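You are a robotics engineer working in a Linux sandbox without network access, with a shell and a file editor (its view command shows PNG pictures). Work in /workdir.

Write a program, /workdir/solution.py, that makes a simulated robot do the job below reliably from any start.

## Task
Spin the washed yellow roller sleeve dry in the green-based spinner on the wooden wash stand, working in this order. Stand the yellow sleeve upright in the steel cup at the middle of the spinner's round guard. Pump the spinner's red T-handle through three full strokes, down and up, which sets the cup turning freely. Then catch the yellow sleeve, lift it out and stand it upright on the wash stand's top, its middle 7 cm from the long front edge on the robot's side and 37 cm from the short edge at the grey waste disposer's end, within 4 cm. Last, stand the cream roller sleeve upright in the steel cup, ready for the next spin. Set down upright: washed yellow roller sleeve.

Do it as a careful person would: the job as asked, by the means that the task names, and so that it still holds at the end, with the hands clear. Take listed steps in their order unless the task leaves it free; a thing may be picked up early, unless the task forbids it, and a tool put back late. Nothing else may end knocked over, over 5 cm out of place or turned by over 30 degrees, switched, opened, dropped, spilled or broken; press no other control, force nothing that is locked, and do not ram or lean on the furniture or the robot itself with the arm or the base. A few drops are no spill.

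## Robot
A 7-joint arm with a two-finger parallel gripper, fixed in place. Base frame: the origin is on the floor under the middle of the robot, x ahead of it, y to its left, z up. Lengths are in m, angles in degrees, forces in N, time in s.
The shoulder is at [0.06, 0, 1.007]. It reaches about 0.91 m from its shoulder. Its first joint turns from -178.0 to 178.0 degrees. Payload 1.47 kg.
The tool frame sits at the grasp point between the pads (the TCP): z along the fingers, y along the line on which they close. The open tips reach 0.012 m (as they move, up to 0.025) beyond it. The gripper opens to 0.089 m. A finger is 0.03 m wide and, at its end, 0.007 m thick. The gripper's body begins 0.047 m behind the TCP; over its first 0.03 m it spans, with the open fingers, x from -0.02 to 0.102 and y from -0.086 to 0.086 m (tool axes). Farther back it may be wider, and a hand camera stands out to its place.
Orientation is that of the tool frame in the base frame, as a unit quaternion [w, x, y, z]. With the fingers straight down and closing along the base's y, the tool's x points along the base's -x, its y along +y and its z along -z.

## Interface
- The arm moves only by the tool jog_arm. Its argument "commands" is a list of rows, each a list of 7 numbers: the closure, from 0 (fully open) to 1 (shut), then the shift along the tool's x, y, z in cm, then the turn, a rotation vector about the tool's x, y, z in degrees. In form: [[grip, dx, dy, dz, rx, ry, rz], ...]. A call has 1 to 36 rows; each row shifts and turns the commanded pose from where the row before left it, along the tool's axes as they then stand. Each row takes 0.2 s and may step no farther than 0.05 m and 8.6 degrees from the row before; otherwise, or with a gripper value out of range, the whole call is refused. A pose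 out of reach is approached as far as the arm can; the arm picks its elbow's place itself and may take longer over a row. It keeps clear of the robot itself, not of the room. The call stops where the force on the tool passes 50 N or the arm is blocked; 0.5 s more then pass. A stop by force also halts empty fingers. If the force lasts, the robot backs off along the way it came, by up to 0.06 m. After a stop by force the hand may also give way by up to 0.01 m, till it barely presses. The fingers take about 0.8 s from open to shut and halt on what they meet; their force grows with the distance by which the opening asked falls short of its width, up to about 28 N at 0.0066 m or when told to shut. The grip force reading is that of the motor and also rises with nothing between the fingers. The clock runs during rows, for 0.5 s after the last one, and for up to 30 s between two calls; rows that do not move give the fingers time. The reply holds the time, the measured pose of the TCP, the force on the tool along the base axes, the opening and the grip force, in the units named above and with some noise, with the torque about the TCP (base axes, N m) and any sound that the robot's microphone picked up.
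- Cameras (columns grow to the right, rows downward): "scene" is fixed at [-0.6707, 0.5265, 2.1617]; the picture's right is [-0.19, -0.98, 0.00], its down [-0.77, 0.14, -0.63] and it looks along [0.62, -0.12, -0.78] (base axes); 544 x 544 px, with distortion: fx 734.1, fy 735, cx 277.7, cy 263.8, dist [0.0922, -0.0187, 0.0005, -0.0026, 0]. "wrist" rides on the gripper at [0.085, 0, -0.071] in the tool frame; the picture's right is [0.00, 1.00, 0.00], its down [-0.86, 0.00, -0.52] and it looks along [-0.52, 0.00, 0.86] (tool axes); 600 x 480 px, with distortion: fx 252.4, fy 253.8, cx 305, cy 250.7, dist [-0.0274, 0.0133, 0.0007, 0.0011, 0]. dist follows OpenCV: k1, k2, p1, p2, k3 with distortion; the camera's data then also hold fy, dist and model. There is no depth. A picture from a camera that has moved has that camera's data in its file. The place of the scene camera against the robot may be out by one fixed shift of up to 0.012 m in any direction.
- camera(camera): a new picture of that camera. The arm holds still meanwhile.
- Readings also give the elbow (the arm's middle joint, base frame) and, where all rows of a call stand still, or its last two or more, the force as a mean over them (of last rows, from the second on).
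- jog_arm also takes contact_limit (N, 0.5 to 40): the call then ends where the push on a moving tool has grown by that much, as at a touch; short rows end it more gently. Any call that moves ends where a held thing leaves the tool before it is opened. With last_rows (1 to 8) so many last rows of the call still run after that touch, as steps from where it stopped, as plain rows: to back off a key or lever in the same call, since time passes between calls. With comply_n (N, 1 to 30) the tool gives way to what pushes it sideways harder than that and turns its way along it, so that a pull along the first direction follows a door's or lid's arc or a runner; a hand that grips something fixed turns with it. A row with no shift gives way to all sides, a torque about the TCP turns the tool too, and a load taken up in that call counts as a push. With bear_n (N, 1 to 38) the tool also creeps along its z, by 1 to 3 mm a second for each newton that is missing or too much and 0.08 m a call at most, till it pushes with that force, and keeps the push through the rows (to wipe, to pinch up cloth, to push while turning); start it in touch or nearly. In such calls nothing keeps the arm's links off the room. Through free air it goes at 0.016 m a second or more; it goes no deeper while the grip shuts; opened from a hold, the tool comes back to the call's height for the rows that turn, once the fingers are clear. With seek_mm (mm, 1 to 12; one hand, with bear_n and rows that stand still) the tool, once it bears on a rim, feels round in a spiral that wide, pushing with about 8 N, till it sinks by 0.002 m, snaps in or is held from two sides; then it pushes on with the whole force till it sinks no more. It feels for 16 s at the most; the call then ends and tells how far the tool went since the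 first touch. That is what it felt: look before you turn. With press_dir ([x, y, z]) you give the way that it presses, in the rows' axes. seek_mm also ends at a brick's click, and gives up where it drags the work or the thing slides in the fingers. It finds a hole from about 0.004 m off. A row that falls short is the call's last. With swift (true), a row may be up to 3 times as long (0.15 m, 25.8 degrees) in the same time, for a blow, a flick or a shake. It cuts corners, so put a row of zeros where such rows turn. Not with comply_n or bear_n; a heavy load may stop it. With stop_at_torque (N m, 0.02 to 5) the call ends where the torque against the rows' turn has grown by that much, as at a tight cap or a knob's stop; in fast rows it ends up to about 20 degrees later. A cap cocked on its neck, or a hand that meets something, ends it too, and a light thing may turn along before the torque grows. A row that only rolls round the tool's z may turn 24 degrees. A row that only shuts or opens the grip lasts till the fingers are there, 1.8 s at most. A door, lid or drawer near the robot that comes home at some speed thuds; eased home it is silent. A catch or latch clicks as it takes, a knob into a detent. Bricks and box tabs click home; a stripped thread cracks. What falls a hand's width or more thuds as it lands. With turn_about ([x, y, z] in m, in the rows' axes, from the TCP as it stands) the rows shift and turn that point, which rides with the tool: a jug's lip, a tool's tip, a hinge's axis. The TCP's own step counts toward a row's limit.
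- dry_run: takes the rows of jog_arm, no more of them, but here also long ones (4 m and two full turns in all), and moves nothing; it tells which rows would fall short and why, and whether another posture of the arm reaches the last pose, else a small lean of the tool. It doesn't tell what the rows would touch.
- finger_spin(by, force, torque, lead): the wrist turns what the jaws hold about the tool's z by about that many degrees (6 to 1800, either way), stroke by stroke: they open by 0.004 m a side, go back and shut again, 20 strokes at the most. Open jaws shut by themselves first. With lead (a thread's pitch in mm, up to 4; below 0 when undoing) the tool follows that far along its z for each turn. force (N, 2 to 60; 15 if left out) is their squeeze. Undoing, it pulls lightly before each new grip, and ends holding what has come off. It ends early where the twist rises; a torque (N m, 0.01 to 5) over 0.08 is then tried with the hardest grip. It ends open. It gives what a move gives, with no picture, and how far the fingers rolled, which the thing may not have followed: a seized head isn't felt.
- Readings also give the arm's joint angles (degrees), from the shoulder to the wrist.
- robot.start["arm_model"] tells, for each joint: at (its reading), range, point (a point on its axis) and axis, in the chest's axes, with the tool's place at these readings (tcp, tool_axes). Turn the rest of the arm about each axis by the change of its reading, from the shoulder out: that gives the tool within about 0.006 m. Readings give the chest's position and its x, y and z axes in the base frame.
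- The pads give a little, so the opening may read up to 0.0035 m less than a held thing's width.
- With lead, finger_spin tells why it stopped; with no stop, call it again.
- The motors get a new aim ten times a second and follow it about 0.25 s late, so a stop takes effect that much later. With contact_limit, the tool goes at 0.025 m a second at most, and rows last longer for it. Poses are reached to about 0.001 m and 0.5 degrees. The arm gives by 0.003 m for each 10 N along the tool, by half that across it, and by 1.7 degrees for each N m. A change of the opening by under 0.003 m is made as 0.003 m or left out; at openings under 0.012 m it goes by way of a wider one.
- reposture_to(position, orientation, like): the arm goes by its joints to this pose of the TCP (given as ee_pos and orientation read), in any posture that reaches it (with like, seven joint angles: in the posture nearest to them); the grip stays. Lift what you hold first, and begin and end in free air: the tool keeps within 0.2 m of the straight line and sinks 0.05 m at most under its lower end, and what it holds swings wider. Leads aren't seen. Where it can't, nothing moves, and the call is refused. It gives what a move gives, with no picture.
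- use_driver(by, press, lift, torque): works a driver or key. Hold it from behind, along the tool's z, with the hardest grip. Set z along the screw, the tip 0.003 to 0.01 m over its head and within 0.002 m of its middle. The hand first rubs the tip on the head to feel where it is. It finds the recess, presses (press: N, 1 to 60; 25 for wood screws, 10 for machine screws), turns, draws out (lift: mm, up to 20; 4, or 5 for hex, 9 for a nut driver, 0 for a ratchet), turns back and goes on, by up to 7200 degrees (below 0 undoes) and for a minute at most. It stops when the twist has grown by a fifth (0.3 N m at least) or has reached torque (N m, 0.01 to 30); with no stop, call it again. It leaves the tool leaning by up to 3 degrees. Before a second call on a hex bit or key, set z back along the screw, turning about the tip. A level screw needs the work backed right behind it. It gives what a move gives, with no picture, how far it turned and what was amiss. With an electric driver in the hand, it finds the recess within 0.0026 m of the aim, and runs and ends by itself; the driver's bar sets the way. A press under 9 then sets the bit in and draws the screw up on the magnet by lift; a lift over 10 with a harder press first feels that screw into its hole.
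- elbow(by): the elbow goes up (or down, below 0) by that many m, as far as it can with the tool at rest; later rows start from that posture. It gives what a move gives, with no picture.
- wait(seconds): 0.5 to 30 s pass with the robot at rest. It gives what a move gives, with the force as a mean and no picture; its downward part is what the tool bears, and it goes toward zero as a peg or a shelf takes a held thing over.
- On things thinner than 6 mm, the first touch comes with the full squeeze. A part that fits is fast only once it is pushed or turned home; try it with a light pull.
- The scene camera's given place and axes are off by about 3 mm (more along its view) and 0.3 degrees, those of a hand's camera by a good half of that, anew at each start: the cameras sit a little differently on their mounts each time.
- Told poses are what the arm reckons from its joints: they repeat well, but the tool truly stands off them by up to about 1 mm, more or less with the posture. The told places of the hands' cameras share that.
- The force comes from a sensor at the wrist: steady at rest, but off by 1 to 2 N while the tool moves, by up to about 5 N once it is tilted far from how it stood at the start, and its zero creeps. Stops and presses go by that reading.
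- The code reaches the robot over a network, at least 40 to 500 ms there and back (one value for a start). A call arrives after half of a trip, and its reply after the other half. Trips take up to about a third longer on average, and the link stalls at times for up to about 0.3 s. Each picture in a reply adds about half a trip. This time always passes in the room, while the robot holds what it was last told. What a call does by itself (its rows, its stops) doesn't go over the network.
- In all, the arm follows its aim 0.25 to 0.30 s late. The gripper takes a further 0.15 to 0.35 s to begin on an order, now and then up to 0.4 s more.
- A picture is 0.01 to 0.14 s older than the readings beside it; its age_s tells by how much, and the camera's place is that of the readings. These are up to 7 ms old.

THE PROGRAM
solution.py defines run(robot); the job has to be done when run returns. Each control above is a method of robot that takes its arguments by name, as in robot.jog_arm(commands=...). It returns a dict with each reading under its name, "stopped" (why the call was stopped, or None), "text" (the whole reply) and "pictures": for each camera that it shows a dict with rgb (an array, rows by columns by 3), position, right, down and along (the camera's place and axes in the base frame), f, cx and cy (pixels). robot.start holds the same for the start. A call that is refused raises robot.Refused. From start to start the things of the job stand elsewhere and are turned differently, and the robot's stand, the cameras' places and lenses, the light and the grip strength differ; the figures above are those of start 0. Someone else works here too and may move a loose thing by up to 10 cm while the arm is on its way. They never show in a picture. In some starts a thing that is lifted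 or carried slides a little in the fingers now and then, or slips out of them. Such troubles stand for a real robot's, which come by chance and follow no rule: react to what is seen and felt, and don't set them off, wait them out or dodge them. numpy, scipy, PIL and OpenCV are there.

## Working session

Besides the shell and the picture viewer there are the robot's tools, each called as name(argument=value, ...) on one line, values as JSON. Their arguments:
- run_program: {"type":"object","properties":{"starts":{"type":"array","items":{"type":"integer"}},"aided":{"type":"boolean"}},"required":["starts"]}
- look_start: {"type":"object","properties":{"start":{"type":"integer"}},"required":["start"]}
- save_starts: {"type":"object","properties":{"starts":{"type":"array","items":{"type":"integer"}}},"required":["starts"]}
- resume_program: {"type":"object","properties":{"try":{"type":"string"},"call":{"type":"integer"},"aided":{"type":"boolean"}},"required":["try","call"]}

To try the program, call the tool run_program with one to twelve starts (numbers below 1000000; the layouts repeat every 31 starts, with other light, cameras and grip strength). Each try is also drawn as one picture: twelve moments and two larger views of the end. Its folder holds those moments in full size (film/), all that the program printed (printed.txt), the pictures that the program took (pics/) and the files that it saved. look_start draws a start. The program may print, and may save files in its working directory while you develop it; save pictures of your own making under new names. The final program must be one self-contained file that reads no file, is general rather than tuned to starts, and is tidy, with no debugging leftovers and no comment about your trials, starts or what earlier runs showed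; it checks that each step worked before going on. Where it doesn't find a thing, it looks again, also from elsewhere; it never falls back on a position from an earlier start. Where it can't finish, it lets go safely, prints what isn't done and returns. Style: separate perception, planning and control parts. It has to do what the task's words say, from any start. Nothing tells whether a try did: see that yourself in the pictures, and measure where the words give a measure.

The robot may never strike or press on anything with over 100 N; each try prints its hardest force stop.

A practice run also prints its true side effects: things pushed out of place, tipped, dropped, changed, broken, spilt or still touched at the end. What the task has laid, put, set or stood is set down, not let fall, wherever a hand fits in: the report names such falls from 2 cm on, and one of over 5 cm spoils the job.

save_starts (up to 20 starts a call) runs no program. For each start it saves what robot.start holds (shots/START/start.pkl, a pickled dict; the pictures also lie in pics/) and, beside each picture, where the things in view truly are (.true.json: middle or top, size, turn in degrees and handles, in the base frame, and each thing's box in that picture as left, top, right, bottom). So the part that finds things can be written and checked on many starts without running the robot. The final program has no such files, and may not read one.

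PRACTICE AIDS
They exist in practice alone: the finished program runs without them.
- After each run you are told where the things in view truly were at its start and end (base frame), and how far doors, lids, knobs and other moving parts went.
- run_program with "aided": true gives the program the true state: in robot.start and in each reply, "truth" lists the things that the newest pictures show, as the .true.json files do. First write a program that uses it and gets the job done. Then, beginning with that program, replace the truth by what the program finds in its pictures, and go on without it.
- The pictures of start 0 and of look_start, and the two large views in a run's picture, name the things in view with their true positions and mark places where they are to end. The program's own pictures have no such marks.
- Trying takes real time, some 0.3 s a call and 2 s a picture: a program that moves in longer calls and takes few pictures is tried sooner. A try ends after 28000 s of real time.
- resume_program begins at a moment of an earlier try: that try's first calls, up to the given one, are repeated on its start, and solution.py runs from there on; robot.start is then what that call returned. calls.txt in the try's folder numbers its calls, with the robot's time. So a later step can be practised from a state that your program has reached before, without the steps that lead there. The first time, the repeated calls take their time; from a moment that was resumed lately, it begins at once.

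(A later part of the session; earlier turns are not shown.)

```bash
cd /workdir/dev; cat src/d_control.py src/e_job.py
```

```text
# ======================================================================================
# Control
# ======================================================================================

class Hand:
    """Moves the tool and the fingers, and keeps the latest readings. Poses are in the base frame."""

    def __init__(self, robot):
        self.robot, self.readings = robot, robot.start
        self.closure = 0.0
        self.up = self.pose[2, :3]

    @property
    def pose(self):
        w, x, y, z = self.readings["orientation"]
        return pose(Rotation.from_quat([x, y, z, w]).as_matrix(), self.readings["ee_pos"])

    @property
    def joints(self):
        return np.radians(self.readings["joint angles"])

    @property
    def gap(self):
        return self.readings["finger_gap"]

    @property
    def squeeze(self):
        return self.readings["finger_force"]

    def jog(self, steps, **options):
        """Runs steps (shift in m and turn in radians, along the tool's axes); tells why it stopped."""
        rows = [[self.closure, *(100 * step[:3]).tolist(), *np.degrees(step[3:]).tolist()] for step in steps]
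        for first in range(0, len(rows), 36):
            self.readings = self.robot.jog_arm(commands=rows[first:first + 36], **options)
            if self.readings["stopped"]:
                break
        return self.readings["stopped"]

    def move(self, goal, pace=1.0):
        """Goes straight to a pose through free air, starting and ending softly; tells why it stopped."""
        start = self.pose
        twist = turn_between(start, goal)
        size = max(np.linalg.norm(goal[:3, 3] - start[:3, 3]) / 0.04, np.linalg.norm(twist) / 0.14) / pace
        count = int(np.ceil(size)) + 2 if size > 0.3 else 1
        speeds = np.minimum(np.minimum(np.arange(count), np.arange(count)[::-1]) * 0.5 + 0.3, 1)
        speeds = speeds if speeds.sum() >= size else np.insert(speeds, count // 2, 1)
        poses = blend(start, goal, np.append(0, np.cumsum(speeds)) / speeds.sum())
        shifts = np.einsum("nji,nj->ni", poses[:-1, :3, :3], np.diff(poses[:, :3, 3], axis=0))
        turns = twist * (speeds / speeds.sum())[:, None]
        stopped = self.jog(np.vstack([np.hstack([shifts, turns]), np.zeros(6)]))
        self.up = self.pose[2, :3]
        return stopped

    def climb(self, heights, **options):
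        """Steps the commanded pose straight up or down, however a load bends the arm meanwhile."""
        return self.jog(np.outer(heights, np.append(self.up, np.zeros(3))), **options)

    def set_gap(self, gap):
        """Drives the fingers to an opening and waits till they are there or at rest."""
        self.closure = float(np.clip(1 - gap / OPEN_GAP, 0, 1))
        for _ in range(4):
            earlier = self.gap
            self.jog(np.zeros((4, 6)))
            if abs(self.gap - gap) < 0.002 or abs(self.gap - earlier) < 0.0005:
                break

    def look(self, camera="wrist"):
        return Picture(self.robot.camera(camera=camera)["pictures"][camera], self.pose)


def steps(length, size):
    """Equal steps, of a size at most, that add up to a length."""
    count = int(np.ceil(abs(length) / size))
    return [length / max(count, 1)] * count


# ======================================================================================
# The job
# ======================================================================================

class Job:
    """Carries out the steps, looking before and after each one."""
    ATTEMPTS, TOUCH = 7, 2.0
    AZIMUTHS = (-50, 50), (10, 55), (-55, -10), (-20, 20)

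    def __init__(self, robot):
        self.hand, self.arm = Hand(robot), Arm(robot.start)
        self.random = np.random.default_rng(0)
        self.scene_picture, first = (Picture(robot.start["pictures"][camera], self.hand.pose)
                                     for camera in ("scene", "wrist"))
        self.scene, self.views = Scene(first), [first]
        self.held = None
        self.strokes = 0

    # ---- Moving ----------------------------------------------------------------------

    @property
    def tool(self):
        return np.linalg.inv(self.scene.stand) @ self.hand.pose

    @property
    def planner(self):
        return Planner(self.arm, self.scene.stand, self.random)

    def plan(self, *stages):
        return self.planner.plan(self.hand.joints, self.tool, stages)

    def sleeve_solids(self, but=None):
        return [sleeve_solid(foot) for name, foot in self.scene.feet.items() if name != but]

    def go(self, *goals, pace=1.0):
        for goal in goals:
            stopped = self.hand.move(self.scene.stand @ goal, pace)
            if stopped or np.linalg.norm((self.tool - goal)[:3, 3]) > 0.01:
                raise Setback(f"the arm was held up: {stopped or 'it fell short'}")

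    # ---- Looking ---------------------------------------------------------------------

    def face(self, bearing):
        """Rolls the hand where it is, so that its camera looks as nearly as it can along a bearing."""
        rolls = np.radians(np.arange(-260, 261, 10))
        routes = self.tool @ pose(turn(vectors(0, 0, np.outer(rolls, [0, 0.5, 1]))), np.zeros(3))
        stage = Stage(routes, None, FURNITURE + [UNSEEN])
        joints, grades = np.tile(self.hand.joints, (len(rolls), 1)), 0.6
        for leg in range(2):
            joints, got = self.planner.travel(joints, routes[:, leg], routes[:, leg + 1], stage)
            grades = np.minimum(grades, got)
        facing = -routes[:, 2, :2, 0] @ [np.cos(bearing), np.sin(bearing)]
        self.go(*routes[np.argmax(2 * grades + 0.3 * facing - 0.02 * abs(rolls)), 1:])

    def view(self, targets, reach, elevation, azimuth, doubt=0.0):
        """Takes a picture that shows the targets, with room for doubt about where the furniture is.

        While a sleeve is missing, the arm keeps above wherever it may stand.
        """
        solids = FURNITURE + PLUNGER + self.sleeve_solids()
        stages = []
        if len(self.scene.feet) < len(SLEEVE_RADIUS):
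            if tool_room(self.tool[None], self.tool[None], OPEN_HAND, [UNSEEN])[0] < 0.015:
                stages.append(Stage(*rising_routes(self.random, self.tool), solids))
            solids = solids + [UNSEEN]
        solids = self.planner.widened(solids, self.hand.joints, doubt)
        stages.append(Stage(*view_routes(self.random, self.scene.mount, targets, solids, reach, elevation, azimuth),
                            solids))
        for way, route in self.plan(*stages):
            self.go(*way, *route)
        return self.hand.look()

    def guess_stand(self):
        """Places the stand by the colours in all views so far; tells whether they fit well enough to go by."""
        self.scene.stand, quality = find_stand([self.scene_picture] + self.views, self.random)
        return quality > 0.4

    def find_spinner(self):
        """Finds the stand by its colours and then by its edges, from one side after another if need be."""
        for offset in np.radians([0, 120, -120]):
            if self.guess_stand():
                break
            x, y = CUP - self.tool[:2, 3]
            self.face(np.arctan2(y, x) + offset)
            self.views.append(self.hand.look())
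        for azimuth, doubt in zip(self.AZIMUTHS, (0.08, 0.06, 0.04, 0.02)):
            with suppress(Setback):
                self.views.append(self.view(WORK_AREA, (0.42, 0.62), (35, 65), azimuth, doubt))
                if self.guess_stand() and self.scene.fit_stand(self.views[1:]):
                    return
        raise Unfinished("the spinner was not found")

    def see_sleeves(self, picture):
        """The yellow sleeve, whose colour is plain, is looked for first; the cream one is the other."""
        return self.scene.search_sleeve("yellow", picture) and self.scene.search_sleeve("cream", picture)

    def look_over(self):
        """Finds both sleeves, from one side after another if need be."""
        for azimuth in self.AZIMUTHS:
            with suppress(Setback):
                if self.see_sleeves(self.view(WORK_AREA, (0.35, 0.6), (35, 65), azimuth)):
                    return
        raise Unfinished("the sleeves are not both seen standing on the wash stand")

    def measure_spinner(self):
        """Refines the cup's place and the camera's mount from two near views."""
        for azimuth in ((-45, -5), (5, 45)):
            with suppress(Setback):
                self.views.append(self.view(SPINNER, (0.27, 0.38), (45, 70), azimuth))
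        if not self.scene.fit_stand(self.views[1:]):
            raise Unfinished("the spinner is not where it was seen")

    def sight_sleeve(self, name, tolerance):
        """Checks from close by that a sleeve is still in its place, and refines that place."""
        foot, share = self.scene.fit_sleeve(name, self.hand.look(), self.scene.feet[name])
        if share < 0.55 or np.linalg.norm(foot - self.scene.feet[name]) > tolerance:
            del self.scene.feet[name]
            raise Setback(f"the {name} sleeve is not where it was seen")
        self.scene.feet[name] = foot
        return foot

    # ---- Handling a sleeve -----------------------------------------------------------

    def plan_transfer(self, name, target):
        """The way to a sleeve, the route that takes it up, the way on and the route that sets it down."""
        foot, solids = self.scene.feet[name], FURNITURE + PLUNGER + self.sleeve_solids(but=name)
        routes, merits = sleeve_routes(self.random, target, solids, leeway=0.022)
        fetch, deliver = self.plan(Stage(*sleeve_routes(self.random, foot, solids), solids + [sleeve_solid(foot)]),
                                   Stage(routes[:, ::-1], merits, solids, GRIP))
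        return (*fetch, *deliver)

    def grip(self, name, before, at):
        """Closes in on a sleeve and grips it; returns the pose in which it stands."""
        axes = (at @ GRIP)[:3, :3]
        standing = pose(axes, self.sight_sleeve(name, 0.012))
        try:
            self.go(standing @ np.linalg.inv(GRIP), pace=0.5)
            standing = pose(axes, self.sight_sleeve(name, 0.008))
            self.go(standing @ np.linalg.inv(GRIP), pace=0.5)
            self.hand.set_gap(GRIP_GAP)
            if self.hand.gap > GRIP_GAP + 0.006 or self.hand.squeeze < 1:
                raise Setback(f"the fingers missed the {name} sleeve")
        except Setback:
            self.release(before)
            raise
        self.held = HeldSleeve(self.hand.look(), self.scene.mount, np.linalg.inv(self.tool) @ standing)
        return standing

    def release(self, *away):
        self.hand.set_gap(OPEN_GAP)
        self.held = None
        self.go(*away, pace=0.5)

    @property
    def foot(self):
        return (self.tool @ self.held.pose)[:3, 3]

    def check_hold(self):
        """Looks how the sleeve sits in the fingers."""
        if self.held.follow(self.hand.look()) < 0.3 and self.hand.squeeze < 1:
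            raise Lost("the sleeve slipped out of the fingers")

    def bring(self, sleeve):
        """Moves the held sleeve to a pose, allowing for how it has slid in the fingers."""
        for _ in range(4):
            stopped = self.hand.move(self.scene.stand @ sleeve @ np.linalg.inv(self.held.pose), 0.6)
            self.check_hold()
            if not stopped and np.linalg.norm(self.foot - sleeve[:3, 3]) < 0.005:
                return
        raise Setback(f"the sleeve could not be carried on: {stopped or 'the arm fell short'}")

    def lower(self, level):
        """Lowers the held sleeve till it is felt to stand; tells whether that is at the level."""
        for _ in range(3):
            drop = self.foot[2] - level
            fast = max(drop - 0.006, 0)
            stopped = self.hand.climb(steps(-fast, 0.005) + steps(fast - drop - 0.008, 0.002), contact_limit=self.TOUCH)
            if not stopped or self.foot[2] < level + 0.006:
                return True
            self.check_hold()
        return self.foot[2] < level + 0.012

    def feel_for_cup(self, seated):
        """Dips the sleeve's foot at the cup's middle, and round that, till it passes the rim."""
        offsets = grid(np.arange(-4, 5), np.arange(-4, 5)) @ np.array([[0, 1], [0.866, 0.5]]) * 0.003
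        offsets = offsets[np.argsort(np.linalg.norm(offsets * [1.3, 1], axis=1), kind="stable")]
        for offset in np.vstack([offsets[:7], offsets[:23]]):
            aim = seated @ pose(np.eye(3), [*offset, CUP_RIM_Z + 0.007 - CUP_FLOOR_Z])
            for _ in range(2):
                if np.linalg.norm(self.foot - aim[:3, 3]) > 0.0006:
                    self.hand.move(self.scene.stand @ aim @ np.linalg.inv(self.held.pose), 0.3)
            if not self.hand.climb(steps(-0.016, 0.002), contact_limit=self.TOUCH):
                return
            self.hand.climb([CUP_RIM_Z + 0.007 - self.foot[2], 0])
            self.check_hold()
        raise Setback("the sleeve did not go into the cup")

    def set_down(self, standing):
        """Stands the held sleeve, from above, in the cup or on the top."""
        level = standing[2, 3]
        if in_cup(standing[:3, 3]) and self.foot[2] > CUP_RIM_Z:
            self.feel_for_cup(standing)
        elif not in_cup(standing[:3, 3]) and self.foot[2] > level + 0.03:
            self.bring(shifted(standing, [0, 0, 0.02]))
        if not self.lower(level):
            raise Setback("the sleeve met something on its way down")

    def transfer(self, name, way_there, taking, way_on, setting):
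        """Carries a sleeve as planned. If that goes wrong, the sleeve goes back the way it came."""
        self.go(*way_there, taking[0])
        standing = self.grip(name, *taking[:2])
        offset = (standing - taking[1] @ GRIP)[:3, 3]
        path = [shifted(standing, [0, 0, 0.03]), *shifted(taking[2:] @ GRIP, offset),
                *(via @ GRIP for via in way_on), *setting[:-2] @ GRIP]
        passed = []
        try:
            for sleeve in path:
                if not passed or not np.allclose(sleeve, passed[-1]):
                    self.bring(sleeve)
                    passed.append(sleeve)
                if len(passed) == 1 and self.held.slide < -0.01:
                    raise Setback("the sleeve slid too far to be carried")
            self.set_down(setting[-2] @ GRIP)
        except Lost:
            del self.scene.feet[name]
            self.release(*([] if passed else [taking[0]]))
            raise
        except Setback:
            self.put_back(passed[:0:-1], standing, taking[0])
            raise
        self.scene.feet[name] = (setting[-2] @ GRIP)[:3, 3]
        self.release(setting[-1])

    def put_back(self, path, standing, away):
        try:
            for sleeve in path:
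                self.bring(sleeve)
            self.set_down(standing)
        except Setback as trouble:
            raise Unfinished(f"a sleeve could not be put back, as {trouble}") from trouble
        self.release(away)

    def clear_the_way(self, name, target):
        """Stands the other sleeve aside, as far as it can from this one's way."""
        other, = set(SLEEVE_RADIUS) - {name}
        places = vectors(np.arange(-0.36, 0.1, 0.05), -0.165, TOP_Z)
        ends = np.array([self.scene.feet[name], target, AT_GOAL])
        room = np.linalg.norm((places[:, None] - ends)[..., :2], axis=2).min(1)
        for place in places[np.argsort(-room)[:4]]:
            if np.linalg.norm(place - self.scene.feet[other]) > 0.04:
                with suppress(NoWay):
                    return self.transfer(other, *self.plan_transfer(other, place))
        raise NoWay("the arm has no clear way")

    def put(self, name, target):
        """Sees to it that a sleeve stands at a target."""
        blocked = False
        for attempt in range(self.ATTEMPTS + 1):
            foot = self.scene.feet[name]
            if in_cup(foot) == in_cup(target) and np.linalg.norm(foot - target) < 0.03:
                return
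            if attempt == self.ATTEMPTS:
                break
            try:
                if blocked and not any(in_cup(foot) for other, foot in self.scene.feet.items() if other != name):
                    blocked = False
                    self.clear_the_way(name, target)
                else:
                    self.transfer(name, *self.plan_transfer(name, target))
            except Setback as trouble:
                blocked = isinstance(trouble, NoWay)
                print(f"Trying again: {trouble}.")
            self.look_over()
        raise Unfinished(f"the {name} sleeve did not get to its place")

    # ---- Pumping ---------------------------------------------------------------------

    def stroke(self, top, push, bottom):
        """One stroke from just over the handle: a push, and more till it is at the bottom or goes no farther.

        The arm gives way under the load, so a push is longer than the depth that it reaches.
        Returns the push and the depth that the next stroke can go by.
        """
        stopped = self.hand.climb(steps(-HOVER - 0.002, 0.006) + steps(0.022 - push, 0.02) + [-0.01, -0.006, -0.004, 0])
        asked, depth = push, top - self.tool[2, 3]
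        while not stopped and depth < bottom - 0.0005 and asked < STROKE + 0.05:
            more, earlier = max(bottom + 0.001 - depth, 0.004), depth
            stopped = self.hand.climb(steps(-more, 0.006) + [0])
            asked, depth = asked + more, top - self.tool[2, 3]
            if depth < earlier + 0.3 * more:
                break
            push = asked
        self.hand.climb(steps((depth if stopped else asked) + HOVER, 0.025) + [0])
        if depth < STROKE - 0.004:
            raise Setback("the handle did not go all the way down")
        if not any(self.scene.handle_is_up(self.hand.look()) for _ in range(3)):
            raise Setback("the handle is not seen back at the top")
        self.strokes += 1
        return push + 0.001, min(depth, bottom)

    def pump(self):
        """Pushes the handle down with the shut fingertips, and lets its spring follow them up."""
        for _ in range(self.ATTEMPTS):
            try:
                solids = FURNITURE + self.sleeve_solids()
                (way, (before, over, *_)), = self.plan(Stage(*pump_routes(self.random, solids), solids + PLUNGER))
                self.go(*way, before)
                self.hand.set_gap(0)
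                try:
                    push, bottom = STROKE, STROKE + 0.001
                    while self.strokes < 3:
                        self.go(over, pace=0.5)
                        push, bottom = self.stroke(over[2, 3] - HOVER, push, bottom)
                finally:
                    self.go(before, pace=0.5)
                    self.hand.set_gap(OPEN_GAP)
            except Setback as trouble:
                print(f"Trying again: {trouble}.")
            self.look_over()
            if self.strokes == 3:
                return
        raise Unfinished(f"only {self.strokes} full strokes were made")

    # ---- The whole -------------------------------------------------------------------

    def survey(self):
        self.find_spinner()
        self.see_sleeves(self.views[-1])
        self.measure_spinner()
        self.look_over()

    def let_go(self):
        """Lowers a sleeve that is still held till it rests, and opens the hand."""
        if self.held is not None:
            self.lower(TOP_Z)
        self.hand.set_gap(OPEN_GAP)


def run(robot):
    job = Job(robot)
    tasks = [("finding the spinner and the sleeves", job.survey),
             ("standing the yellow sleeve in the cup", lambda: job.put("yellow", IN_CUP)),
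             ("pumping three strokes", job.pump),
             ("standing the yellow sleeve on the wash stand", lambda: job.put("yellow", AT_GOAL)),
             ("standing the cream sleeve in the cup", lambda: job.put("cream", IN_CUP)),
             ("checking that the yellow sleeve is still in its place", lambda: job.put("yellow", AT_GOAL))]
    for number, (_, task) in enumerate(tasks):
        try:
            task()
        except (Unfinished, robot.Refused) as trouble:
            job.let_go()
            print(f"Stopped, as {trouble}. Not done: {'; '.join(words for words, _ in tasks[number:])}.")
            return
    print("Done: the yellow sleeve is spun and stands on the wash stand, the cream one stands in the cup.")
```

```bash
cd /workdir/dev; cat src/b1_picture.py src/b2_fit.py src/b3_models.py
```

```text
# ======================================================================================
# Perception
# ======================================================================================

def ramp(values, low, high):
    return np.clip((values - low) / (high - low), 0, 1)


def sample(image, pixels):
    """Bilinear samples of an image at pixels (..., 2)."""
    flat = np.asarray(pixels, np.float32).reshape(-1, 2)
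    padded = np.resize(flat, (-(-len(flat) // 256), 256, 2))
    values = cv2.remap(image, padded, None, cv2.INTER_LINEAR, borderMode=cv2.BORDER_REPLICATE)
    return values.reshape((-1,) + image.shape[2:])[:len(flat)].reshape(pixels.shape[:-1] + image.shape[2:])


class Picture:
    """A picture and its colours, with the told poses (base frame) of its camera and of the tool."""

    def __init__(self, shot, tool):
        self.tool = tool
        self.camera = pose(np.array([shot["right"], shot["down"], shot["along"]]).T, shot["position"])
        self.focal, self.centre = np.array([shot["f"], shot["fy"]]), np.array([shot["cx"], shot["cy"]])
        self.lens = shot["dist"]
        self.rgb = shot["rgb"].astype(np.float32)
        self.size = np.array(self.rgb.shape[1::-1])
        self.logs = np.log(cv2.GaussianBlur(self.rgb, (0, 0), 1.0) + 4)
        warm, sallow = self.logs[..., 0] - self.logs[..., 1], self.logs[..., 1] - self.logs[..., 2]
        lit = ramp(self.logs.max(2), 3.0, 3.5)
        self.colours = {
            "red": lit * ramp(warm, 0.62, 0.85),
            "green": lit * ramp(sallow / 2 - warm, 0.17, 0.28) * ramp(warm, 0.08, 0),
            "blue": lit * ramp(warm + sallow, 0.12, -0.02) * ramp(self.logs[..., 1], 5.2, 4.8),
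            "yellow": lit * ramp(sallow - warm, 0.22, 0.38) * ramp(warm, -0.02, 0.06)}

    def project(self, points, camera=None):
        """The pixels of points, and which of them are in the picture, for a pose of its camera."""
        camera = self.camera if camera is None else camera
        x, y, z = np.moveaxis((points - camera[:3, 3]) @ camera[:3, :3], -1, 0)
        ahead = np.hypot(x, y) < 1.8 * z
        x, y = np.where(ahead, x, 0) / np.maximum(z, 1e-3), np.where(ahead, y, 0) / np.maximum(z, 1e-3)
        k1, k2, p1, p2, k3 = self.lens
        square = x * x + y * y
        gain = 1 + square * (k1 + square * (k2 + square * k3)) + 2 * (p1 * y + p2 * x)
        pixels = np.stack([x * gain + p2 * square, y * gain + p1 * square], -1) * self.focal + self.centre
        return pixels, ahead & ((pixels > 2) & (pixels < self.size - 3)).all(-1)


def grid(xs, ys):
    return np.stack(np.meshgrid(xs, ys), -1).reshape(-1, 2)


# Coloured patches that are fixed to the stand: colour, height, weight and points.
LANDMARKS = [
    ("green", 0.93, 1.5, np.array([p for p in grid(np.linspace(-0.335, -0.075, 11), np.linspace(-0.115, 0.075, 8))
                                   if np.linalg.norm(p - CUP) > GUARD_RADIUS])),
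    ("red", HANDLE[2], 1.0, grid([HANDLE[0]], HANDLE[1] + np.linspace(-0.04, 0.04, 7))),
    ("red", 1.415, 0.3, np.array([[-0.09, -0.06]])),                        # the heater's switch
    ("red", 1.163, 0.3, np.array([[0.205, -0.06]])),                        # the disposer's button
    ("blue", 1.1, 0.7, DISPOSER + grid(np.linspace(-0.06, 0.06, 4), np.linspace(-0.06, 0.06, 4))),
    ("blue", 1.385, 0.5, grid(np.linspace(-0.325, -0.075, 10), [-0.056]))]   # the heater's panel


def find_stand(pictures, random):
    """The stand's rough frame from the colours in the pictures, and how well they fit (0 to 1)."""
    cell, reach = 0.005, 1.25
    line = np.arange(-reach, reach, cell)
    plans = []
    for colour, height, _, _ in LANDMARKS:
        total = count = 0
        for picture in pictures:
            pixels, inside = picture.project(vectors(line[None], line[:, None], height))
            total, count = total + sample(picture.colours[colour], pixels) * inside, count + inside
        plans.append((total / np.maximum(count, 1) ** 0.5).astype(np.float32))

    # A guess is the handle's place and the stand's turn; the robot stands before the front edge.
    robot, yaw = grid(np.arange(-0.5, 0.5, 0.025), np.arange(-0.85, -0.3, 0.025)), np.arange(0, 2 * np.pi, 0.09)
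    handles = np.einsum("aij,nj->ani", turn(vectors(0, 0, yaw))[:, :2, :2], HANDLE[:2] - robot)
    guesses = np.column_stack([handles.reshape(-1, 2), np.repeat(yaw, len(robot))])
    for blur in (0.02, 0.014, 0.01, 0.007, 0.005, 0.005):
        cos, sin = np.cos(guesses[:, 2:]), np.sin(guesses[:, 2:])
        scores = 0
        for plan, (_, _, weight, points) in zip(plans, LANDMARKS):
            x, y = (points - HANDLE[:2]).T
            places = np.stack([cos * x - sin * y, sin * x + cos * y], -1) + guesses[:, None, :2]
            blurred = cv2.GaussianBlur(plan, (0, 0), blur / cell)
            scores = scores + weight * np.sqrt(sample(blurred, (places + reach) / cell).mean(1))
        best = guesses[np.argsort(-scores)[:300]]
        guesses = np.vstack([best, np.repeat(best, 20, 0) + random.normal(0, [blur, blur, 3 * blur], (6000, 3))])
    frame = floor_frame(*best[0]) @ floor_frame(*-HANDLE[:2], 0)
    return frame, scores.max() / sum(weight for _, _, weight, _ in LANDMARKS)


class Line(NamedTuple):
    """A line that is expected in a picture, and how it looks there.

    An "edge" parts any two colours, a "ridge" is a thin bright line, and the other looks
    name the shade on the right of the line as one goes along it.
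    """
    picture: Picture
    pixels: np.ndarray
    visible: np.ndarray
    look: str

    def pieces(self):
        """The middles, spans and unit normals of its straight pieces, and which can be seen."""
        spans = np.diff(self.pixels, axis=-2)
        normals = spans[..., ::-1] * [-1, 1] / (np.linalg.norm(spans, axis=-1, keepdims=True) + 1e-9)
        return self.pixels[..., 1:, :] - spans / 2, spans, normals, self.visible[..., 1:] & self.visible[..., :-1]

    def support(self, width=1.5):
        """For each piece, how clearly (0 to 1) the colour changes across it rather than along it."""
        middles, _, normals, visible = self.pieces()
        across, along = (np.linalg.norm((sample(self.picture.logs, middles + width * way)
                                         - sample(self.picture.logs, middles - width * way)) @ CONTRASTS, axis=-1)
                         for way in (normals, normals[..., ::-1] * [1, -1]))
        return visible * np.maximum(across - 2 * along, 0) / (across + 0.08)

    def peaks(self, reach):
        """For each piece, the offsets along its normal of what looks like it, and their strengths."""
        middles, spans, normals, visible = self.pieces()
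        offsets = np.arange(-reach - 3, reach + 3.1, 0.5)
        spots = (middles[:, None, None] + normals[:, None, None] * offsets[:, None, None]
                 + spans[:, None, None] * np.linspace(-0.4, 0.4, 5)[:, None])
        profiles = sample(self.picture.rgb, spots).mean(2)
        profiles /= profiles[:, abs(offsets) < 4].mean((1, 2), keepdims=True) + 8
        if self.look == "ridge":
            answers = -gaussian_filter1d(profiles.mean(2), 2.4, 1, order=2) * 9
        else:
            steps = gaussian_filter1d(profiles, 1.4, 1, order=1) * 5
            answers = (np.linalg.norm(steps @ CONTRASTS, axis=2) if self.look == "edge"
                       else steps @ SHADES[self.look])
        before, at, after = answers[:, 4:-6], answers[:, 5:-5], answers[:, 6:-4]
        is_peak = (at > before) & (at >= after) & (at > 0) & visible[:, None]
        shifts = 0.25 * (after - before) / np.maximum(2 * at - before - after, 1e-9)
        return offsets[5:-5] + np.where(is_peak, shifts, 0), np.where(is_peak, at ** 2 / (at ** 2 + 0.1 ** 2), 0)


CONTRASTS = np.array([[0.33, 1.2, 0], [0.33, -1.2, 1], [0.33, 0, -1]])
SHADES = {"dark": np.array([-0.33, -0.33, -0.33]), "red": np.array([1, -0.7, -0.3]), "green": np.array([-1, 2, -1])}


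def fit(model, spreads, slack):
    """The changes, within about their spreads, that lay a model's lines on the pictures.

    The model gives the lines for such changes; they begin up to slack pixels off. Also
    returned is, for each line, how many of its pieces are visible and how many were found.
    """
    changes = np.zeros(len(spreads))
    for blur in np.geomspace(slack / 2, 0.6, 5):
        lines = model(changes)
        middles, _, normals, _ = (np.concatenate(part) for part in zip(*(line.pieces() for line in lines)))
        offsets, strengths = (np.concatenate(part) for part in zip(*(line.peaks(2 * blur + 2) for line in lines)))
        effects = np.column_stack([
            ((np.concatenate([line.pieces()[0] for line in model(changes + nudge)]) - middles) * normals).sum(1)
            for nudge in np.diag(spreads) / 100]) * 100
        step = np.zeros(len(spreads))
        for _ in range(8):
            odds = strengths * np.exp(-0.5 * ((offsets - (effects @ step)[:, None]) / blur) ** 2)
            trust = odds / (odds.sum(1, keepdims=True) + 0.15)
            found = trust.sum(1)
            step = np.linalg.solve(effects.T @ (effects * found[:, None]) + 2 * np.eye(len(step)),
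                                   effects.T @ (trust * offsets).sum(1) - 2 * changes / spreads)
        changes = changes + step * spreads
    ends = np.cumsum([len(line.pixels) - 1 for line in lines])[:-1]
    return changes, np.array([(line.pieces()[3].sum(), (part > 0.5).sum())
                              for line, part in zip(lines, np.split(found, ends))])


def tangents(eye, radius):
    """The angles round an upright axis at which an eye sees the two sides of a cylinder."""
    bearing = np.arctan2(eye[..., 1], eye[..., 0])
    half = np.arccos(np.minimum(radius / np.hypot(eye[..., 0], eye[..., 1]), 1))
    return bearing - half, bearing + half


def sight(picture, camera, points, posts):
    """The pixels of points, and which are hidden neither by the open hand nor by posts (top, radius)."""
    pixels, visible = picture.project(points, camera)
    side, down = np.moveaxis((pixels - picture.centre) / picture.focal, -1, 0)
    finger = (down > 0.12) & (abs(side) > 0.33) & (abs(side) < 0.42 + 0.9 * down)
    visible = visible & ~finger & (down < 0.62)
    rays = points - camera[:3, 3]
    for top, radius in posts:
        to_top = top - camera[:3, 3]
        slope = np.where(abs(rays[..., 2]) < 1e-6, 1e-6, rays[..., 2])
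        level = np.clip(to_top[2] / slope, 0, 1)
        first, last = np.where(slope < 0, level, 0), np.where(slope < 0, 1, level)
        nearest = np.clip(rays[..., :2] @ to_top[:2] / (rays[..., :2] ** 2).sum(-1), first, last)
        miss = np.linalg.norm(nearest[..., None] * rays[..., :2] - to_top[:2], axis=-1)
        visible &= (first >= last) | (miss > radius)
    return pixels, visible


# The straight edges of an open finger that the hand's camera sees: two ends (tool frame) and pieces.
FINGER_EDGES = [((0.015, 0.0528, -0.024), (0.015, 0.0528, -0.005), 8),
                ((0.015, 0.05185, 0), (0.015, 0.05185, 0.011), 5),
                ((0.015, 0.0508, 0.01176), (0.015, 0.0464, 0.01176), 3),
                ((0.012, 0.0444, 0.012), (-0.012, 0.0444, 0.012), 6),
                ((-0.0146, 0.0444, 0.008), (-0.0146, 0.0444, -0.019), 9)]


def finger_lines(picture, mount):
    edges = [np.linspace(first, last, pieces + 1) for first, last, pieces in FINGER_EDGES]
    return [Line(picture, *picture.project(points, mount), "dark")
            for edge in edges for points in (edge * [1, -1, 1], edge[::-1])]


def handle_outline(eye):
    """The outline of the raised handle, clockwise as the eye sees it."""
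    frame = pose(np.array([[0, 1, 0], [0, 0, 1], [1, 0, 0]]), HANDLE)
    eye = carry(np.linalg.inv(frame), eye)
    first, last = tangents(eye, HANDLE_RADIUS)
    back = arc([0, 0, HANDLE_HALF], HANDLE_RADIUS, first + 2 * np.pi * (eye[2] > HANDLE_HALF), last, 4)
    front = arc([0, 0, -HANDLE_HALF], HANDLE_RADIUS, last - 2 * np.pi * (eye[2] < -HANDLE_HALF), first, 4)
    return carry(frame, np.vstack([back[:-1], np.linspace(back[-1], front[0], 9)[:-1],
                                   front[:-1], np.linspace(front[-1], back[0], 9)]))


def stand_lines(picture, camera, posts):
    """The guard's rim, the handle, the guard's foot and the top's front edge."""
    eye, foot = camera[:3, 3], np.append(CUP, BASE_Z)
    outlines = [(arc([*CUP, GUARD_Z], GUARD_RADIUS - GUARD_WALL / 2, pieces=48), "ridge"),
                (handle_outline(eye), "red"),
                (arc(foot, GUARD_RADIUS, *tangents(eye - foot, GUARD_RADIUS), 16), "green"),
                (vectors(np.linspace(-0.39, 0.39, 31), -TOP_HALF[1], TOP_Z), "edge")]
    return [Line(picture, *sight(picture, camera, points, posts), look) for points, look in outlines]


def sleeve_lines(picture, camera, feet, radius, posts, pieces=20):
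    """The outlines of upright sleeves with these feet (..., 3)."""
    eye = camera[:3, 3]
    first, last = tangents(eye - feet, radius)
    tops = feet + [0, 0, SLEEVE_HEIGHT - SLEEVE_BEVEL]
    low, high = arc(feet, radius, first, last, pieces // 2), arc(tops, radius, first, last, pieces // 2)
    outlines = [np.linspace(low[..., k, :], high[..., k, :], pieces + 1, axis=-2) for k in (0, -1)] + [low, high]
    if eye[2] > tops[..., 2].max() + 0.03:
        outlines += [arc(tops, radius, last, first + 2 * np.pi, pieces // 2),
                     arc(tops + [0, 0, SLEEVE_BEVEL / 2], SLEEVE_BORE, pieces=pieces * 3 // 4)]
    return [Line(picture, *sight(picture, camera, points, posts), "edge") for points in outlines]


def free_places(step, room):
    """Places on the top that keep some room from the spinner and the disposer."""
    places = grid(np.arange(-0.39, 0.39, step), np.arange(-0.192, 0.06, step))
    from_base = np.abs(places - [np.mean(BASE_X), np.mean(BASE_Y)]) - [np.ptp(BASE_X) / 2, np.ptp(BASE_Y) / 2]
    return places[(from_base.max(1) > room) & (np.linalg.norm(places - DISPOSER, axis=1) > 0.07 + room)]


GUARD_POST = (np.append(CUP, GUARD_Z), GUARD_RADIUS)


class Scene:
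    """What the pictures tell: the stand's frame, the camera's mount and the sleeves' feet."""

    def __init__(self, first_picture):
        self.told_mount = self.mount = np.linalg.inv(first_picture.tool) @ first_picture.camera
        self.stand = None
        self.feet = {}

    def camera(self, picture):
        return np.linalg.inv(self.stand) @ picture.tool @ self.mount

    def posts(self, but=None):
        return [(foot + [0, 0, SLEEVE_HEIGHT + 0.002], 0.032) for name, foot in self.feet.items() if name != but]

    def fit_stand(self, pictures):
        """Refines the stand's frame and the camera's mount; tells whether the spinner is seen there."""
        def frames(changes):
            return (self.stand @ floor_frame(*(CUP + changes[6:8]), changes[8]) @ floor_frame(*-CUP, 0),
                    self.told_mount @ pose(turn(changes[3:6]), changes[:3]))

        def model(changes):
            stand, mount = frames(changes)
            return ([line for picture in pictures
                     for line in stand_lines(picture, np.linalg.inv(stand) @ picture.tool @ mount, self.posts())]
                    + [line for picture in pictures for line in finger_lines(picture, mount)])

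        changes, counts = fit(model, np.array([0.002] * 3 + [0.003] * 3 + [0.02, 0.02, 0.06]), 18)
        visible, found = counts[:4 * len(pictures)].reshape(-1, 4, 2).sum(0)[:2].T
        self.info = (visible, found)
        if (found < np.maximum(0.5 * visible, [20, 12])).any():
            return False
        self.stand, self.mount = frames(changes)
        return True

    def handle_is_up(self, picture):
        camera = self.camera(picture)

        def model(rise):
            outline = handle_outline(camera[:3, 3] - [0, 0, *rise]) + [0, 0, *rise]
            return [Line(picture, *picture.project(outline, camera), "red")]

        rise, ((visible, found),) = fit(model, np.array([0.004]), 14)
        self.info = (rise, visible, found)
        return rise[0] > -0.004 and found > max(0.4 * visible, 5)

    def lines(self, name, picture, feet, pieces=20):
        return sleeve_lines(picture, self.camera(picture), feet, SLEEVE_RADIUS[name],
                            self.posts(but=name) + [GUARD_POST], pieces)

    def colour_share(self, name, picture, feet):
        """How much of what is seen of sleeves at these feet has the named sleeve's colour.

        From high up the top is judged, because the sides lose their colour at a glancing view.
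        """
        camera, radius = self.camera(picture), SLEEVE_RADIUS[name]
        rise = camera[:3, 3] - feet - [0, 0, SLEEVE_HEIGHT]
        top = arc(feet + [0, 0, SLEEVE_HEIGHT], (radius + SLEEVE_BORE) / 2, pieces=12)
        side = arc(feet, radius, *tangents(rise, 0), 2)[..., 1:2, :] + vectors(0, 0, np.linspace(0.1, 0.2, 13))
        steep = rise[..., 2] > 0.5 * np.linalg.norm(rise, axis=-1)
        pixels, visible = sight(picture, camera, np.where(steep[..., None, None], top, side),
                                self.posts(but=name) + [GUARD_POST])
        yellow = ((sample(picture.colours["yellow"], pixels) * visible).sum(-1) + 0.25) / (visible.sum(-1) + 0.5)
        return yellow if name == "yellow" else 1 - yellow

    def fit_sleeve(self, name, picture, foot, slack=12):
        """A refined foot, and how much of the sleeve's outline and colour is found there (0 to 1)."""
        changes, counts = fit(lambda shift: self.lines(name, picture, foot + [*shift, 0]), np.full(2, 0.008), slack)
        foot = foot + [*changes, 0]
        visible, found = counts.sum(0)
        if any(np.linalg.norm((other - foot)[:2]) < 0.04 for key, other in self.feet.items() if key != name):
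            found = 0
        return foot, found / max(visible, 20) * min(2 * self.colour_share(name, picture, foot), 1)

    def likely_feet(self, name, picture):
        """The places on the top and in the cup where the picture most suggests the sleeve."""
        on_top, play = free_places(0.004, 0.02), grid((-0.002, 0, 0.002), (-0.002, 0, 0.002))
        for feet in vectors(*on_top.T, TOP_Z), IN_CUP + vectors(*play.T, 0):
            lines = self.lines(name, picture, feet, 12)
            support = sum(line.support().sum(1) for line in lines)
            visible = sum(line.pieces()[3].sum(1) for line in lines)
            yield feet[np.argmax(support / (visible + 20) * (0.2 + self.colour_share(name, picture, feet)))]

    def search_sleeve(self, name, picture):
        """Looks for a standing sleeve where it was last, else everywhere; tells whether it is found."""
        share = 0
        if name in self.feet:
            foot, share = self.fit_sleeve(name, picture, self.feet.pop(name), 6)
        if share < 0.75:
            foot, share = max((self.fit_sleeve(name, picture, foot, 6) for foot in self.likely_feet(name, picture)),
                              key=lambda fitted: fitted[1])
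        self.info = (share,)
        if share > 0.68:
            self.feet[name] = foot
        return name in self.feet


class HeldSleeve:
    """Follows a sleeve in the fingers by its mottled nap. Its poses are in the tool frame."""
    STEP, SQUASH, PATCH_HALF = 0.0005, 0.72, (0.016, 0.035)

    def __init__(self, picture, mount, gripped):
        self.mount, self.gripped = mount, gripped
        self.patch_height = np.linalg.inv(gripped)[2, 3] - 0.05
        self.pose, self.slide = gripped, 0.0
        self.pattern = self.unwrap(self.grain(picture), picture, gripped, (0, 0))

    @staticmethod
    def grain(picture):
        brightness = np.log(picture.rgb.sum(2) + 12)
        return cv2.GaussianBlur(brightness, (0, 0), 1.3) - cv2.GaussianBlur(brightness, (0, 0), 4.5)

    def unwrap(self, grain, picture, sleeve, margins):
        """A patch of the sleeve's near side as a flat image, without its lengthwise streaks."""
        radius = SLEEVE_RADIUS["yellow"]
        around, along = (np.arange(-half, half + 1e-6, self.STEP) for half in np.add(self.PATCH_HALF, margins))
        points = vectors(self.SQUASH * radius * np.sin(around / radius), -radius * np.cos(around / radius),
                         self.patch_height + along[:, None])
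        pixels, inside = picture.project(carry(sleeve, points), self.mount)
        patch = sample(grain, pixels)
        patch = (patch - cv2.blur(patch, (1, 41))) * inside
        return patch / np.sqrt(cv2.blur(patch * patch, (21, 21)) + 1e-6)

    def moved(self, tilt, shift, slide):
        """The sleeve's pose after its patch has tilted, shifted ahead and slid up between the pads."""
        return (self.gripped @ pose(turn([tilt, 0, 0]), [0, shift, self.patch_height + slide])
                @ pose(np.eye(3), [0, 0, -self.patch_height]))

    def follow(self, picture):
        """Updates the pose from a new picture; returns how well the nap matches there (0 to 1)."""
        grain = self.grain(picture)
        tilt, shift, slide = 0.0, 0.0, -0.016
        for wide, far, long, counts in ((0.14, 0.009, 0.03, (3, 25)), (0.1, 0.0015, 0.002, (9, 7)),
                                        (0.05, 0.0008, 0.002, (9, 7))):
            tilts, shifts = tilt + np.linspace(-wide, wide, counts[0]), shift + np.linspace(-far, far, counts[1])
            matches = np.array([[cv2.matchTemplate(self.unwrap(grain, picture, self.moved(t, s, slide), (0.007, long)),
                                                   self.pattern, cv2.TM_CCORR_NORMED).max(1)
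                                 for s in shifts] for t in tilts])
            weights = np.maximum(matches - 0.95 * matches.max(), 0) + 1e-12
            weights /= weights.sum()
            tilt = weights.sum((1, 2)) @ tilts
            along = weights.sum((0, 1)) @ np.arange(weights.shape[2]) * self.STEP - long
            shift, slide = weights.sum((0, 2)) @ shifts - np.sin(tilt) * along, slide + np.cos(tilt) * along
        if matches.max() > 0.25:
            self.pose, self.slide = self.moved(tilt, shift, slide), slide
        return matches.max()
```

```bash
cd /workdir/dev; cat devlog.py ttrack.py pbase.py lg.sh pp.py build.sh; ls ../runs | tail -30
```

```text
# ---------------- development logging ----------------
import functools, pickle, time, traceback
LOG = open("log.txt", "w")
REC = []
STATE = {"depth": 0, "job": None, "n": 0, "pic": 0}
np.set_printoptions(precision=4, suppress=True, linewidth=200)


def L(*a):
    job = STATE["job"]
    clock = job.hand.readings.get("clock", 0) if job is not None and hasattr(job, "hand") else 0
    print(f"{clock:6.1f} c{STATE['n']:<3d}" + "  " * STATE["depth"], *a, file=LOG, flush=True)


def short(v):
    if isinstance(v, Picture):
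        return f"pic{getattr(v, 'num', '?')}"
    if isinstance(v, np.ndarray):
        return "P" + str(v[:3, 3]) if v.shape == (4, 4) else str(v) if v.size < 8 else f"arr{v.shape}"
    if isinstance(v, (list, tuple)):
        return "[" + ", ".join(short(x) for x in v) + "]" if len(v) < 5 and not isinstance(v, Stage) else f"seq{len(v)}"
    if isinstance(v, (float, np.floating)):
        return f"{v:.4f}"
    return str(v)


def trace(cls, name, quiet=False, after=None):
    f = getattr(cls, name)

    @functools.wraps(f)
    def g(self, *a, **k):
        if cls is Job:
            STATE["job"] = self
        if not quiet:
            L(">", name, *[short(x) for x in a][:2])
        STATE["depth"] += 1
        t = time.process_time()
        try:
            r = f(self, *a, **k)
        except Exception as e:
            STATE["depth"] -= 1
            L("!", name, repr(e))
            raise
        STATE["depth"] -= 1
        if quiet or after:
            L("=", name, after(self, a, r) if after else short(r), f"({time.process_time() - t:.1f}s)")
        return r
    setattr(cls, name, g)


for n in "face view find_spinner look_over measure_spinner grip release feel_for_cup set_down transfer put_back clear_the_way put pump let_go".split():
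    trace(Job, n)
trace(Job, "stroke", after=lambda s, a, r: short(r))
trace(Job, "lower", after=lambda s, a, r: f"{r} foot {s.foot}")
trace(Job, "bring", True, lambda s, a, r: f"aim {a[0][:3, 3]} foot {s.foot}")
trace(Planner, "plan", True, lambda s, a, r: short(s.info) + f" vias {[len(w) for w, _ in r]}")
trace(Scene, "fit_stand", True, lambda s, a, r: f"{r} {short(s.info)} cup(base) {carry(s.stand, IN_CUP)} yaw {np.degrees(np.arctan2(s.stand[1, 0], s.stand[0, 0])):.2f}")
trace(Scene, "handle_is_up", True, lambda s, a, r: f"{short(a[0])} {r} {short(s.info)}")
trace(Scene, "search_sleeve", True, lambda s, a, r: f"{a[0]} {short(a[1])} {r} {short(s.info)} {s.feet.get(a[0])}")
trace(Job, "sight_sleeve", True, lambda s, a, r: f"{a[0]} {r} base {carry(s.scene.stand, r)}")
trace(HeldSleeve, "follow", True, lambda s, a, r: f"{short(a[0])} ncc {r:.2f} slide {s.slide * 1000:.1f} tilt {np.degrees(turn_between(s.gripped, s.pose))[0]:.1f} dfoot {(np.linalg.inv(s.gripped) @ s.pose)[1, 3] * 1000:.1f} gap {STATE['job'].hand.gap:.4f} sq {STATE['job'].hand.squeeze:.1f}")

_fit_sleeve = Scene.fit_sleeve
def fit_sleeve(self, name, picture, foot, slack=12):
    r = _fit_sleeve(self, name, picture, foot, slack)
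    if slack == 12:
        L("  fit_sleeve", name, short(picture), "shift", (r[0] - foot)[:2], f"share {r[1]:.2f}")
    return r
Scene.fit_sleeve = fit_sleeve

_find_stand = find_stand
def find_stand(pictures, random):
    r = _find_stand(pictures, random)
    L("= find_stand", carry(r[0], IN_CUP), f"yaw {np.degrees(np.arctan2(r[0][1, 0], r[0][0, 0])):.1f} q {r[1]:.2f}")
    return r

_look = Hand.look
def look(self, camera="wrist"):
    p = _look(self, camera)
    STATE["pic"] += 1
    p.num = STATE["pic"]
    job = STATE["job"]
    REC.append(dict(num=p.num, call=STATE["n"], tool=p.tool, camera=p.camera, stand=job.scene.stand, mount=job.scene.mount,
                    feet=dict(job.scene.feet), held=None if job.held is None else (job.held.gripped, job.held.pose),
                    joints=self.joints))
    return p
Hand.look = look


class Spy:
    def __init__(self, robot):
        self.robot, self.start, self.Refused = robot, robot.start, robot.Refused

    def camera(self, **k):
        STATE["n"] += 1
        r = self.robot.camera(**k)
        if "truth" in r:
            STATE["truth"] = r["truth"]
        return r

    def jog_arm(self, **k):
        STATE["n"] += 1
        r = self.robot.jog_arm(**k)
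        F = np.array(r["force"])
        if r["stopped"] or np.linalg.norm(F) > 6 or "contact_limit" in k or "sound" in r["text"].lower():
            extra = [x for x in r["text"].split("\n") if "sound" in x.lower() or "heard" in x.lower()]
            L("  jog", len(k["commands"]), "stop:", (r["stopped"] or "").split(";")[0].replace("the force on the tool changed by as much as was asked", "touch").replace("stopped in ", ""), "F", F, "z", r["ee_pos"][2], extra)
        return r


_run = run
def run(robot):
    t = time.process_time()
    try:
        _run(Spy(robot))
    except Exception:
        L(traceback.format_exc())
        print(traceback.format_exc()[-600:])
    L(f"cpu {time.process_time() - t:.0f}")
    pickle.dump(REC, open("rec.pkl", "wb"))
from pbase import *
R=Run(sys.argv[1]);ref=int(sys.argv[2]);r=R.rec[ref]
h=HeldSleeve(R.pic(ref),r['mount'],r['held'][0])
for n in map(int,sys.argv[3].split(',')):
    t=time.time();o=h.follow(R.pic(n));t=time.time()-t
    print(n,round(o,2),'foot',(np.linalg.inv(h.gripped)@h.pose)[:3,3]*1e3,'%.2f'%t)
import sys,time,pickle,glob,os,json
exec(open('/workdir/dev/src/a_head.py').read()+open('/workdir/dev/src/b1_picture.py').read()+open('/workdir/dev/src/b2_fit.py').read()+open('/workdir/dev/src/b3_models.py').read()+open('/workdir/dev/src/c_plan.py').read())
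from recs import rec
from mont import mont
np.set_printoptions(precision=3,suppress=True,linewidth=190)
RUNS=sorted(os.path.basename(os.path.dirname(p)) for p in glob.glob('/workdir/runs/01[345]_*/rec.pkl'))
def toolof(d): w,x,y,z=d['orientation'];return pose(Rotation.from_quat([x,y,z,w]).as_matrix(),d['ee_pos'])
def draw(pic,lines,zoom=2,box=None):
    im=cv2.resize(pic.rgb[:,:,::-1].astype(np.uint8),None,fx=zoom,fy=zoom,interpolation=cv2.INTER_CUBIC)
    for l in lines:
        if l.picture is not pic: continue
        m,_,n,v=l.pieces()
        for p,q in zip(m[v],n[v]): cv2.circle(im,tuple(np.round(((p+.5)*zoom-.5)*16).astype(int)),20,{'edge':(255,0,255),'ridge':(255,0,0)}.get(l.look,(0,255,255)),-1,cv2.LINE_AA,4)
    return im
def crop(pic,cam,P,half,zoom,curves=()):
    c,_=pic.project(np.array(P,float),cam);x0,y0=np.round(c-half).astype(int)
    M=np.array([[zoom,0,-x0*zoom+(zoom-1)/2],[0,zoom,-y0*zoom+(zoom-1)/2]],float)
    im=cv2.warpAffine(pic.rgb[:,:,::-1].astype(np.uint8),M,(int(2*half*zoom),)*2,flags=cv2.INTER_CUBIC)
    for cu in curves:
        px,ins=pic.project(cu,cam)
        for p in px[ins]: cv2.circle(im,tuple(np.round((M@[*p,1])*16).astype(int)),16,(255,0,255),-1,cv2.LINE_AA,4)
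    return im
class Run:
    """a run of the real program: R=Run('020_start8'); R.pic(n) -> Picture with .rec"""
    def __init__(s,name):
        s.dir='/workdir/runs/'+name; s.rec=pickle.load(open(s.dir+'/rec.pkl','rb'))
        s.files=sorted(glob.glob(s.dir+'/pics/*_wrist.png'),key=lambda f:int(os.path.basename(f).split('_')[0]))
    def pic(s,n):
        f=s.files[n]; d=json.load(open(f[:-3]+'json')); d['rgb']=cv2.imread(f)[:,:,::-1]
        r=s.rec[n-1]; p=Picture(d,r['tool']); p.rec=r; p.num=n; return p
#!/bin/sh
# lg.sh RUNPREFIX: the noteworthy lines of the logs
for d in /workdir/runs/$1*; do echo "== $(basename $d): $(grep -c 'jog 8 stop: row' $d/log.txt) missed probes; $(grep 'fit_stand' $d/log.txt | grep -c False) failed fits; plans $(grep '= plan' $d/log.txt | sed 's/.*plan \[\([0-9]*\), \([0-9.]*\),.*/\2/' | sort -n | head -2 | tr '\n' ' ') minshare $(grep 'fit_sleeve' $d/log.txt | sed 's/.*share //' | sort -n | head -2 | tr '\n' ' ') search $(grep 'search_sleeve' $d/log.txt | awk '{print $8}' | tr -d '[]' | sort -n | head -2| tr '\n' ' ') ncc $(grep '= follow' $d/log.txt | sed 's/.*ncc \([0-9.]*\).*/\1/' | sort -n | head -1) sq $(grep '= follow' $d/log.txt | sed 's/.*sq \([0-9.]*\).*/\1/' | sort -n | sed -n '1p;$p' | tr '\n' ' ') slide $(grep '= follow' $d/log.txt | sed 's/.*slide \([-0-9.]*\).*/\1/' | sort -n | head -1) Fmax $(grep ' jog ' $d/log.txt | sed 's/.*F \[.* \([-0-9.]*\) *\] z.*/\1/' | sort -n | tail -1)"; grep -E ' ! |False|Traceback|heard' $d/log.txt | grep -v 'thud' | cut -c1-170; done
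from pbase import *
R=Run(sys.argv[1]);ims=[]
for n in map(int,sys.argv[2].split(',')):
    p=R.pic(n);im=p.rgb[:,:,::-1].astype(np.uint8).copy();r=p.rec
    if r['held'] is not None and n<len(R.rec) and R.rec[n]['held'] is not None and len(sys.argv)>5:
        S=R.rec[n]['held'][1]
        for z in (0,.05,.1,.15):
            px,v=p.project(carry(S,arc([0,0,z],.03,np.pi,2*np.pi,12)),r['mount'])
            for q in px[v]: cv2.circle(im,tuple(np.round(q*16).astype(int)),16,(255,0,255),-1,cv2.LINE_AA,4)
    im=im[::-1,::-1].copy();cv2.putText(im,str(n),(5,22),0,0.7,(0,255,255),2);ims.append(im)
cv2.imwrite('/workdir/dev/o.png',mont(ims,int(sys.argv[4]),float(sys.argv[3])))
#!/bin/sh
# build.sh [dev]: concatenates the parts; with "dev" the logging wrapper is appended
cd /workdir/dev
cat src/a_head.py src/b1_picture.py src/b2_fit.py src/b3_models.py src/c_plan.py src/d_control.py src/e_job.py > full.py
if [ "$1" = dev ]; then cat full.py devlog.py $2 > ../solution.py; else grep -v 'self\.info = ' full.py > ../solution.py; fi
015_start9
016_start15
016_start6
016_start8
020_start1
020_start8
021_start124
021_start126
021_start127
021_start128
021_start129
021_start130
021_start131
021_start136
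021_start14
021_start146
021_start15
021_start96
022_start132
022_start133
022_start134
022_start135
022_start137
022_start14
022_start140
022_start141
022_start142
022_start143
022_start45
022_start96
```

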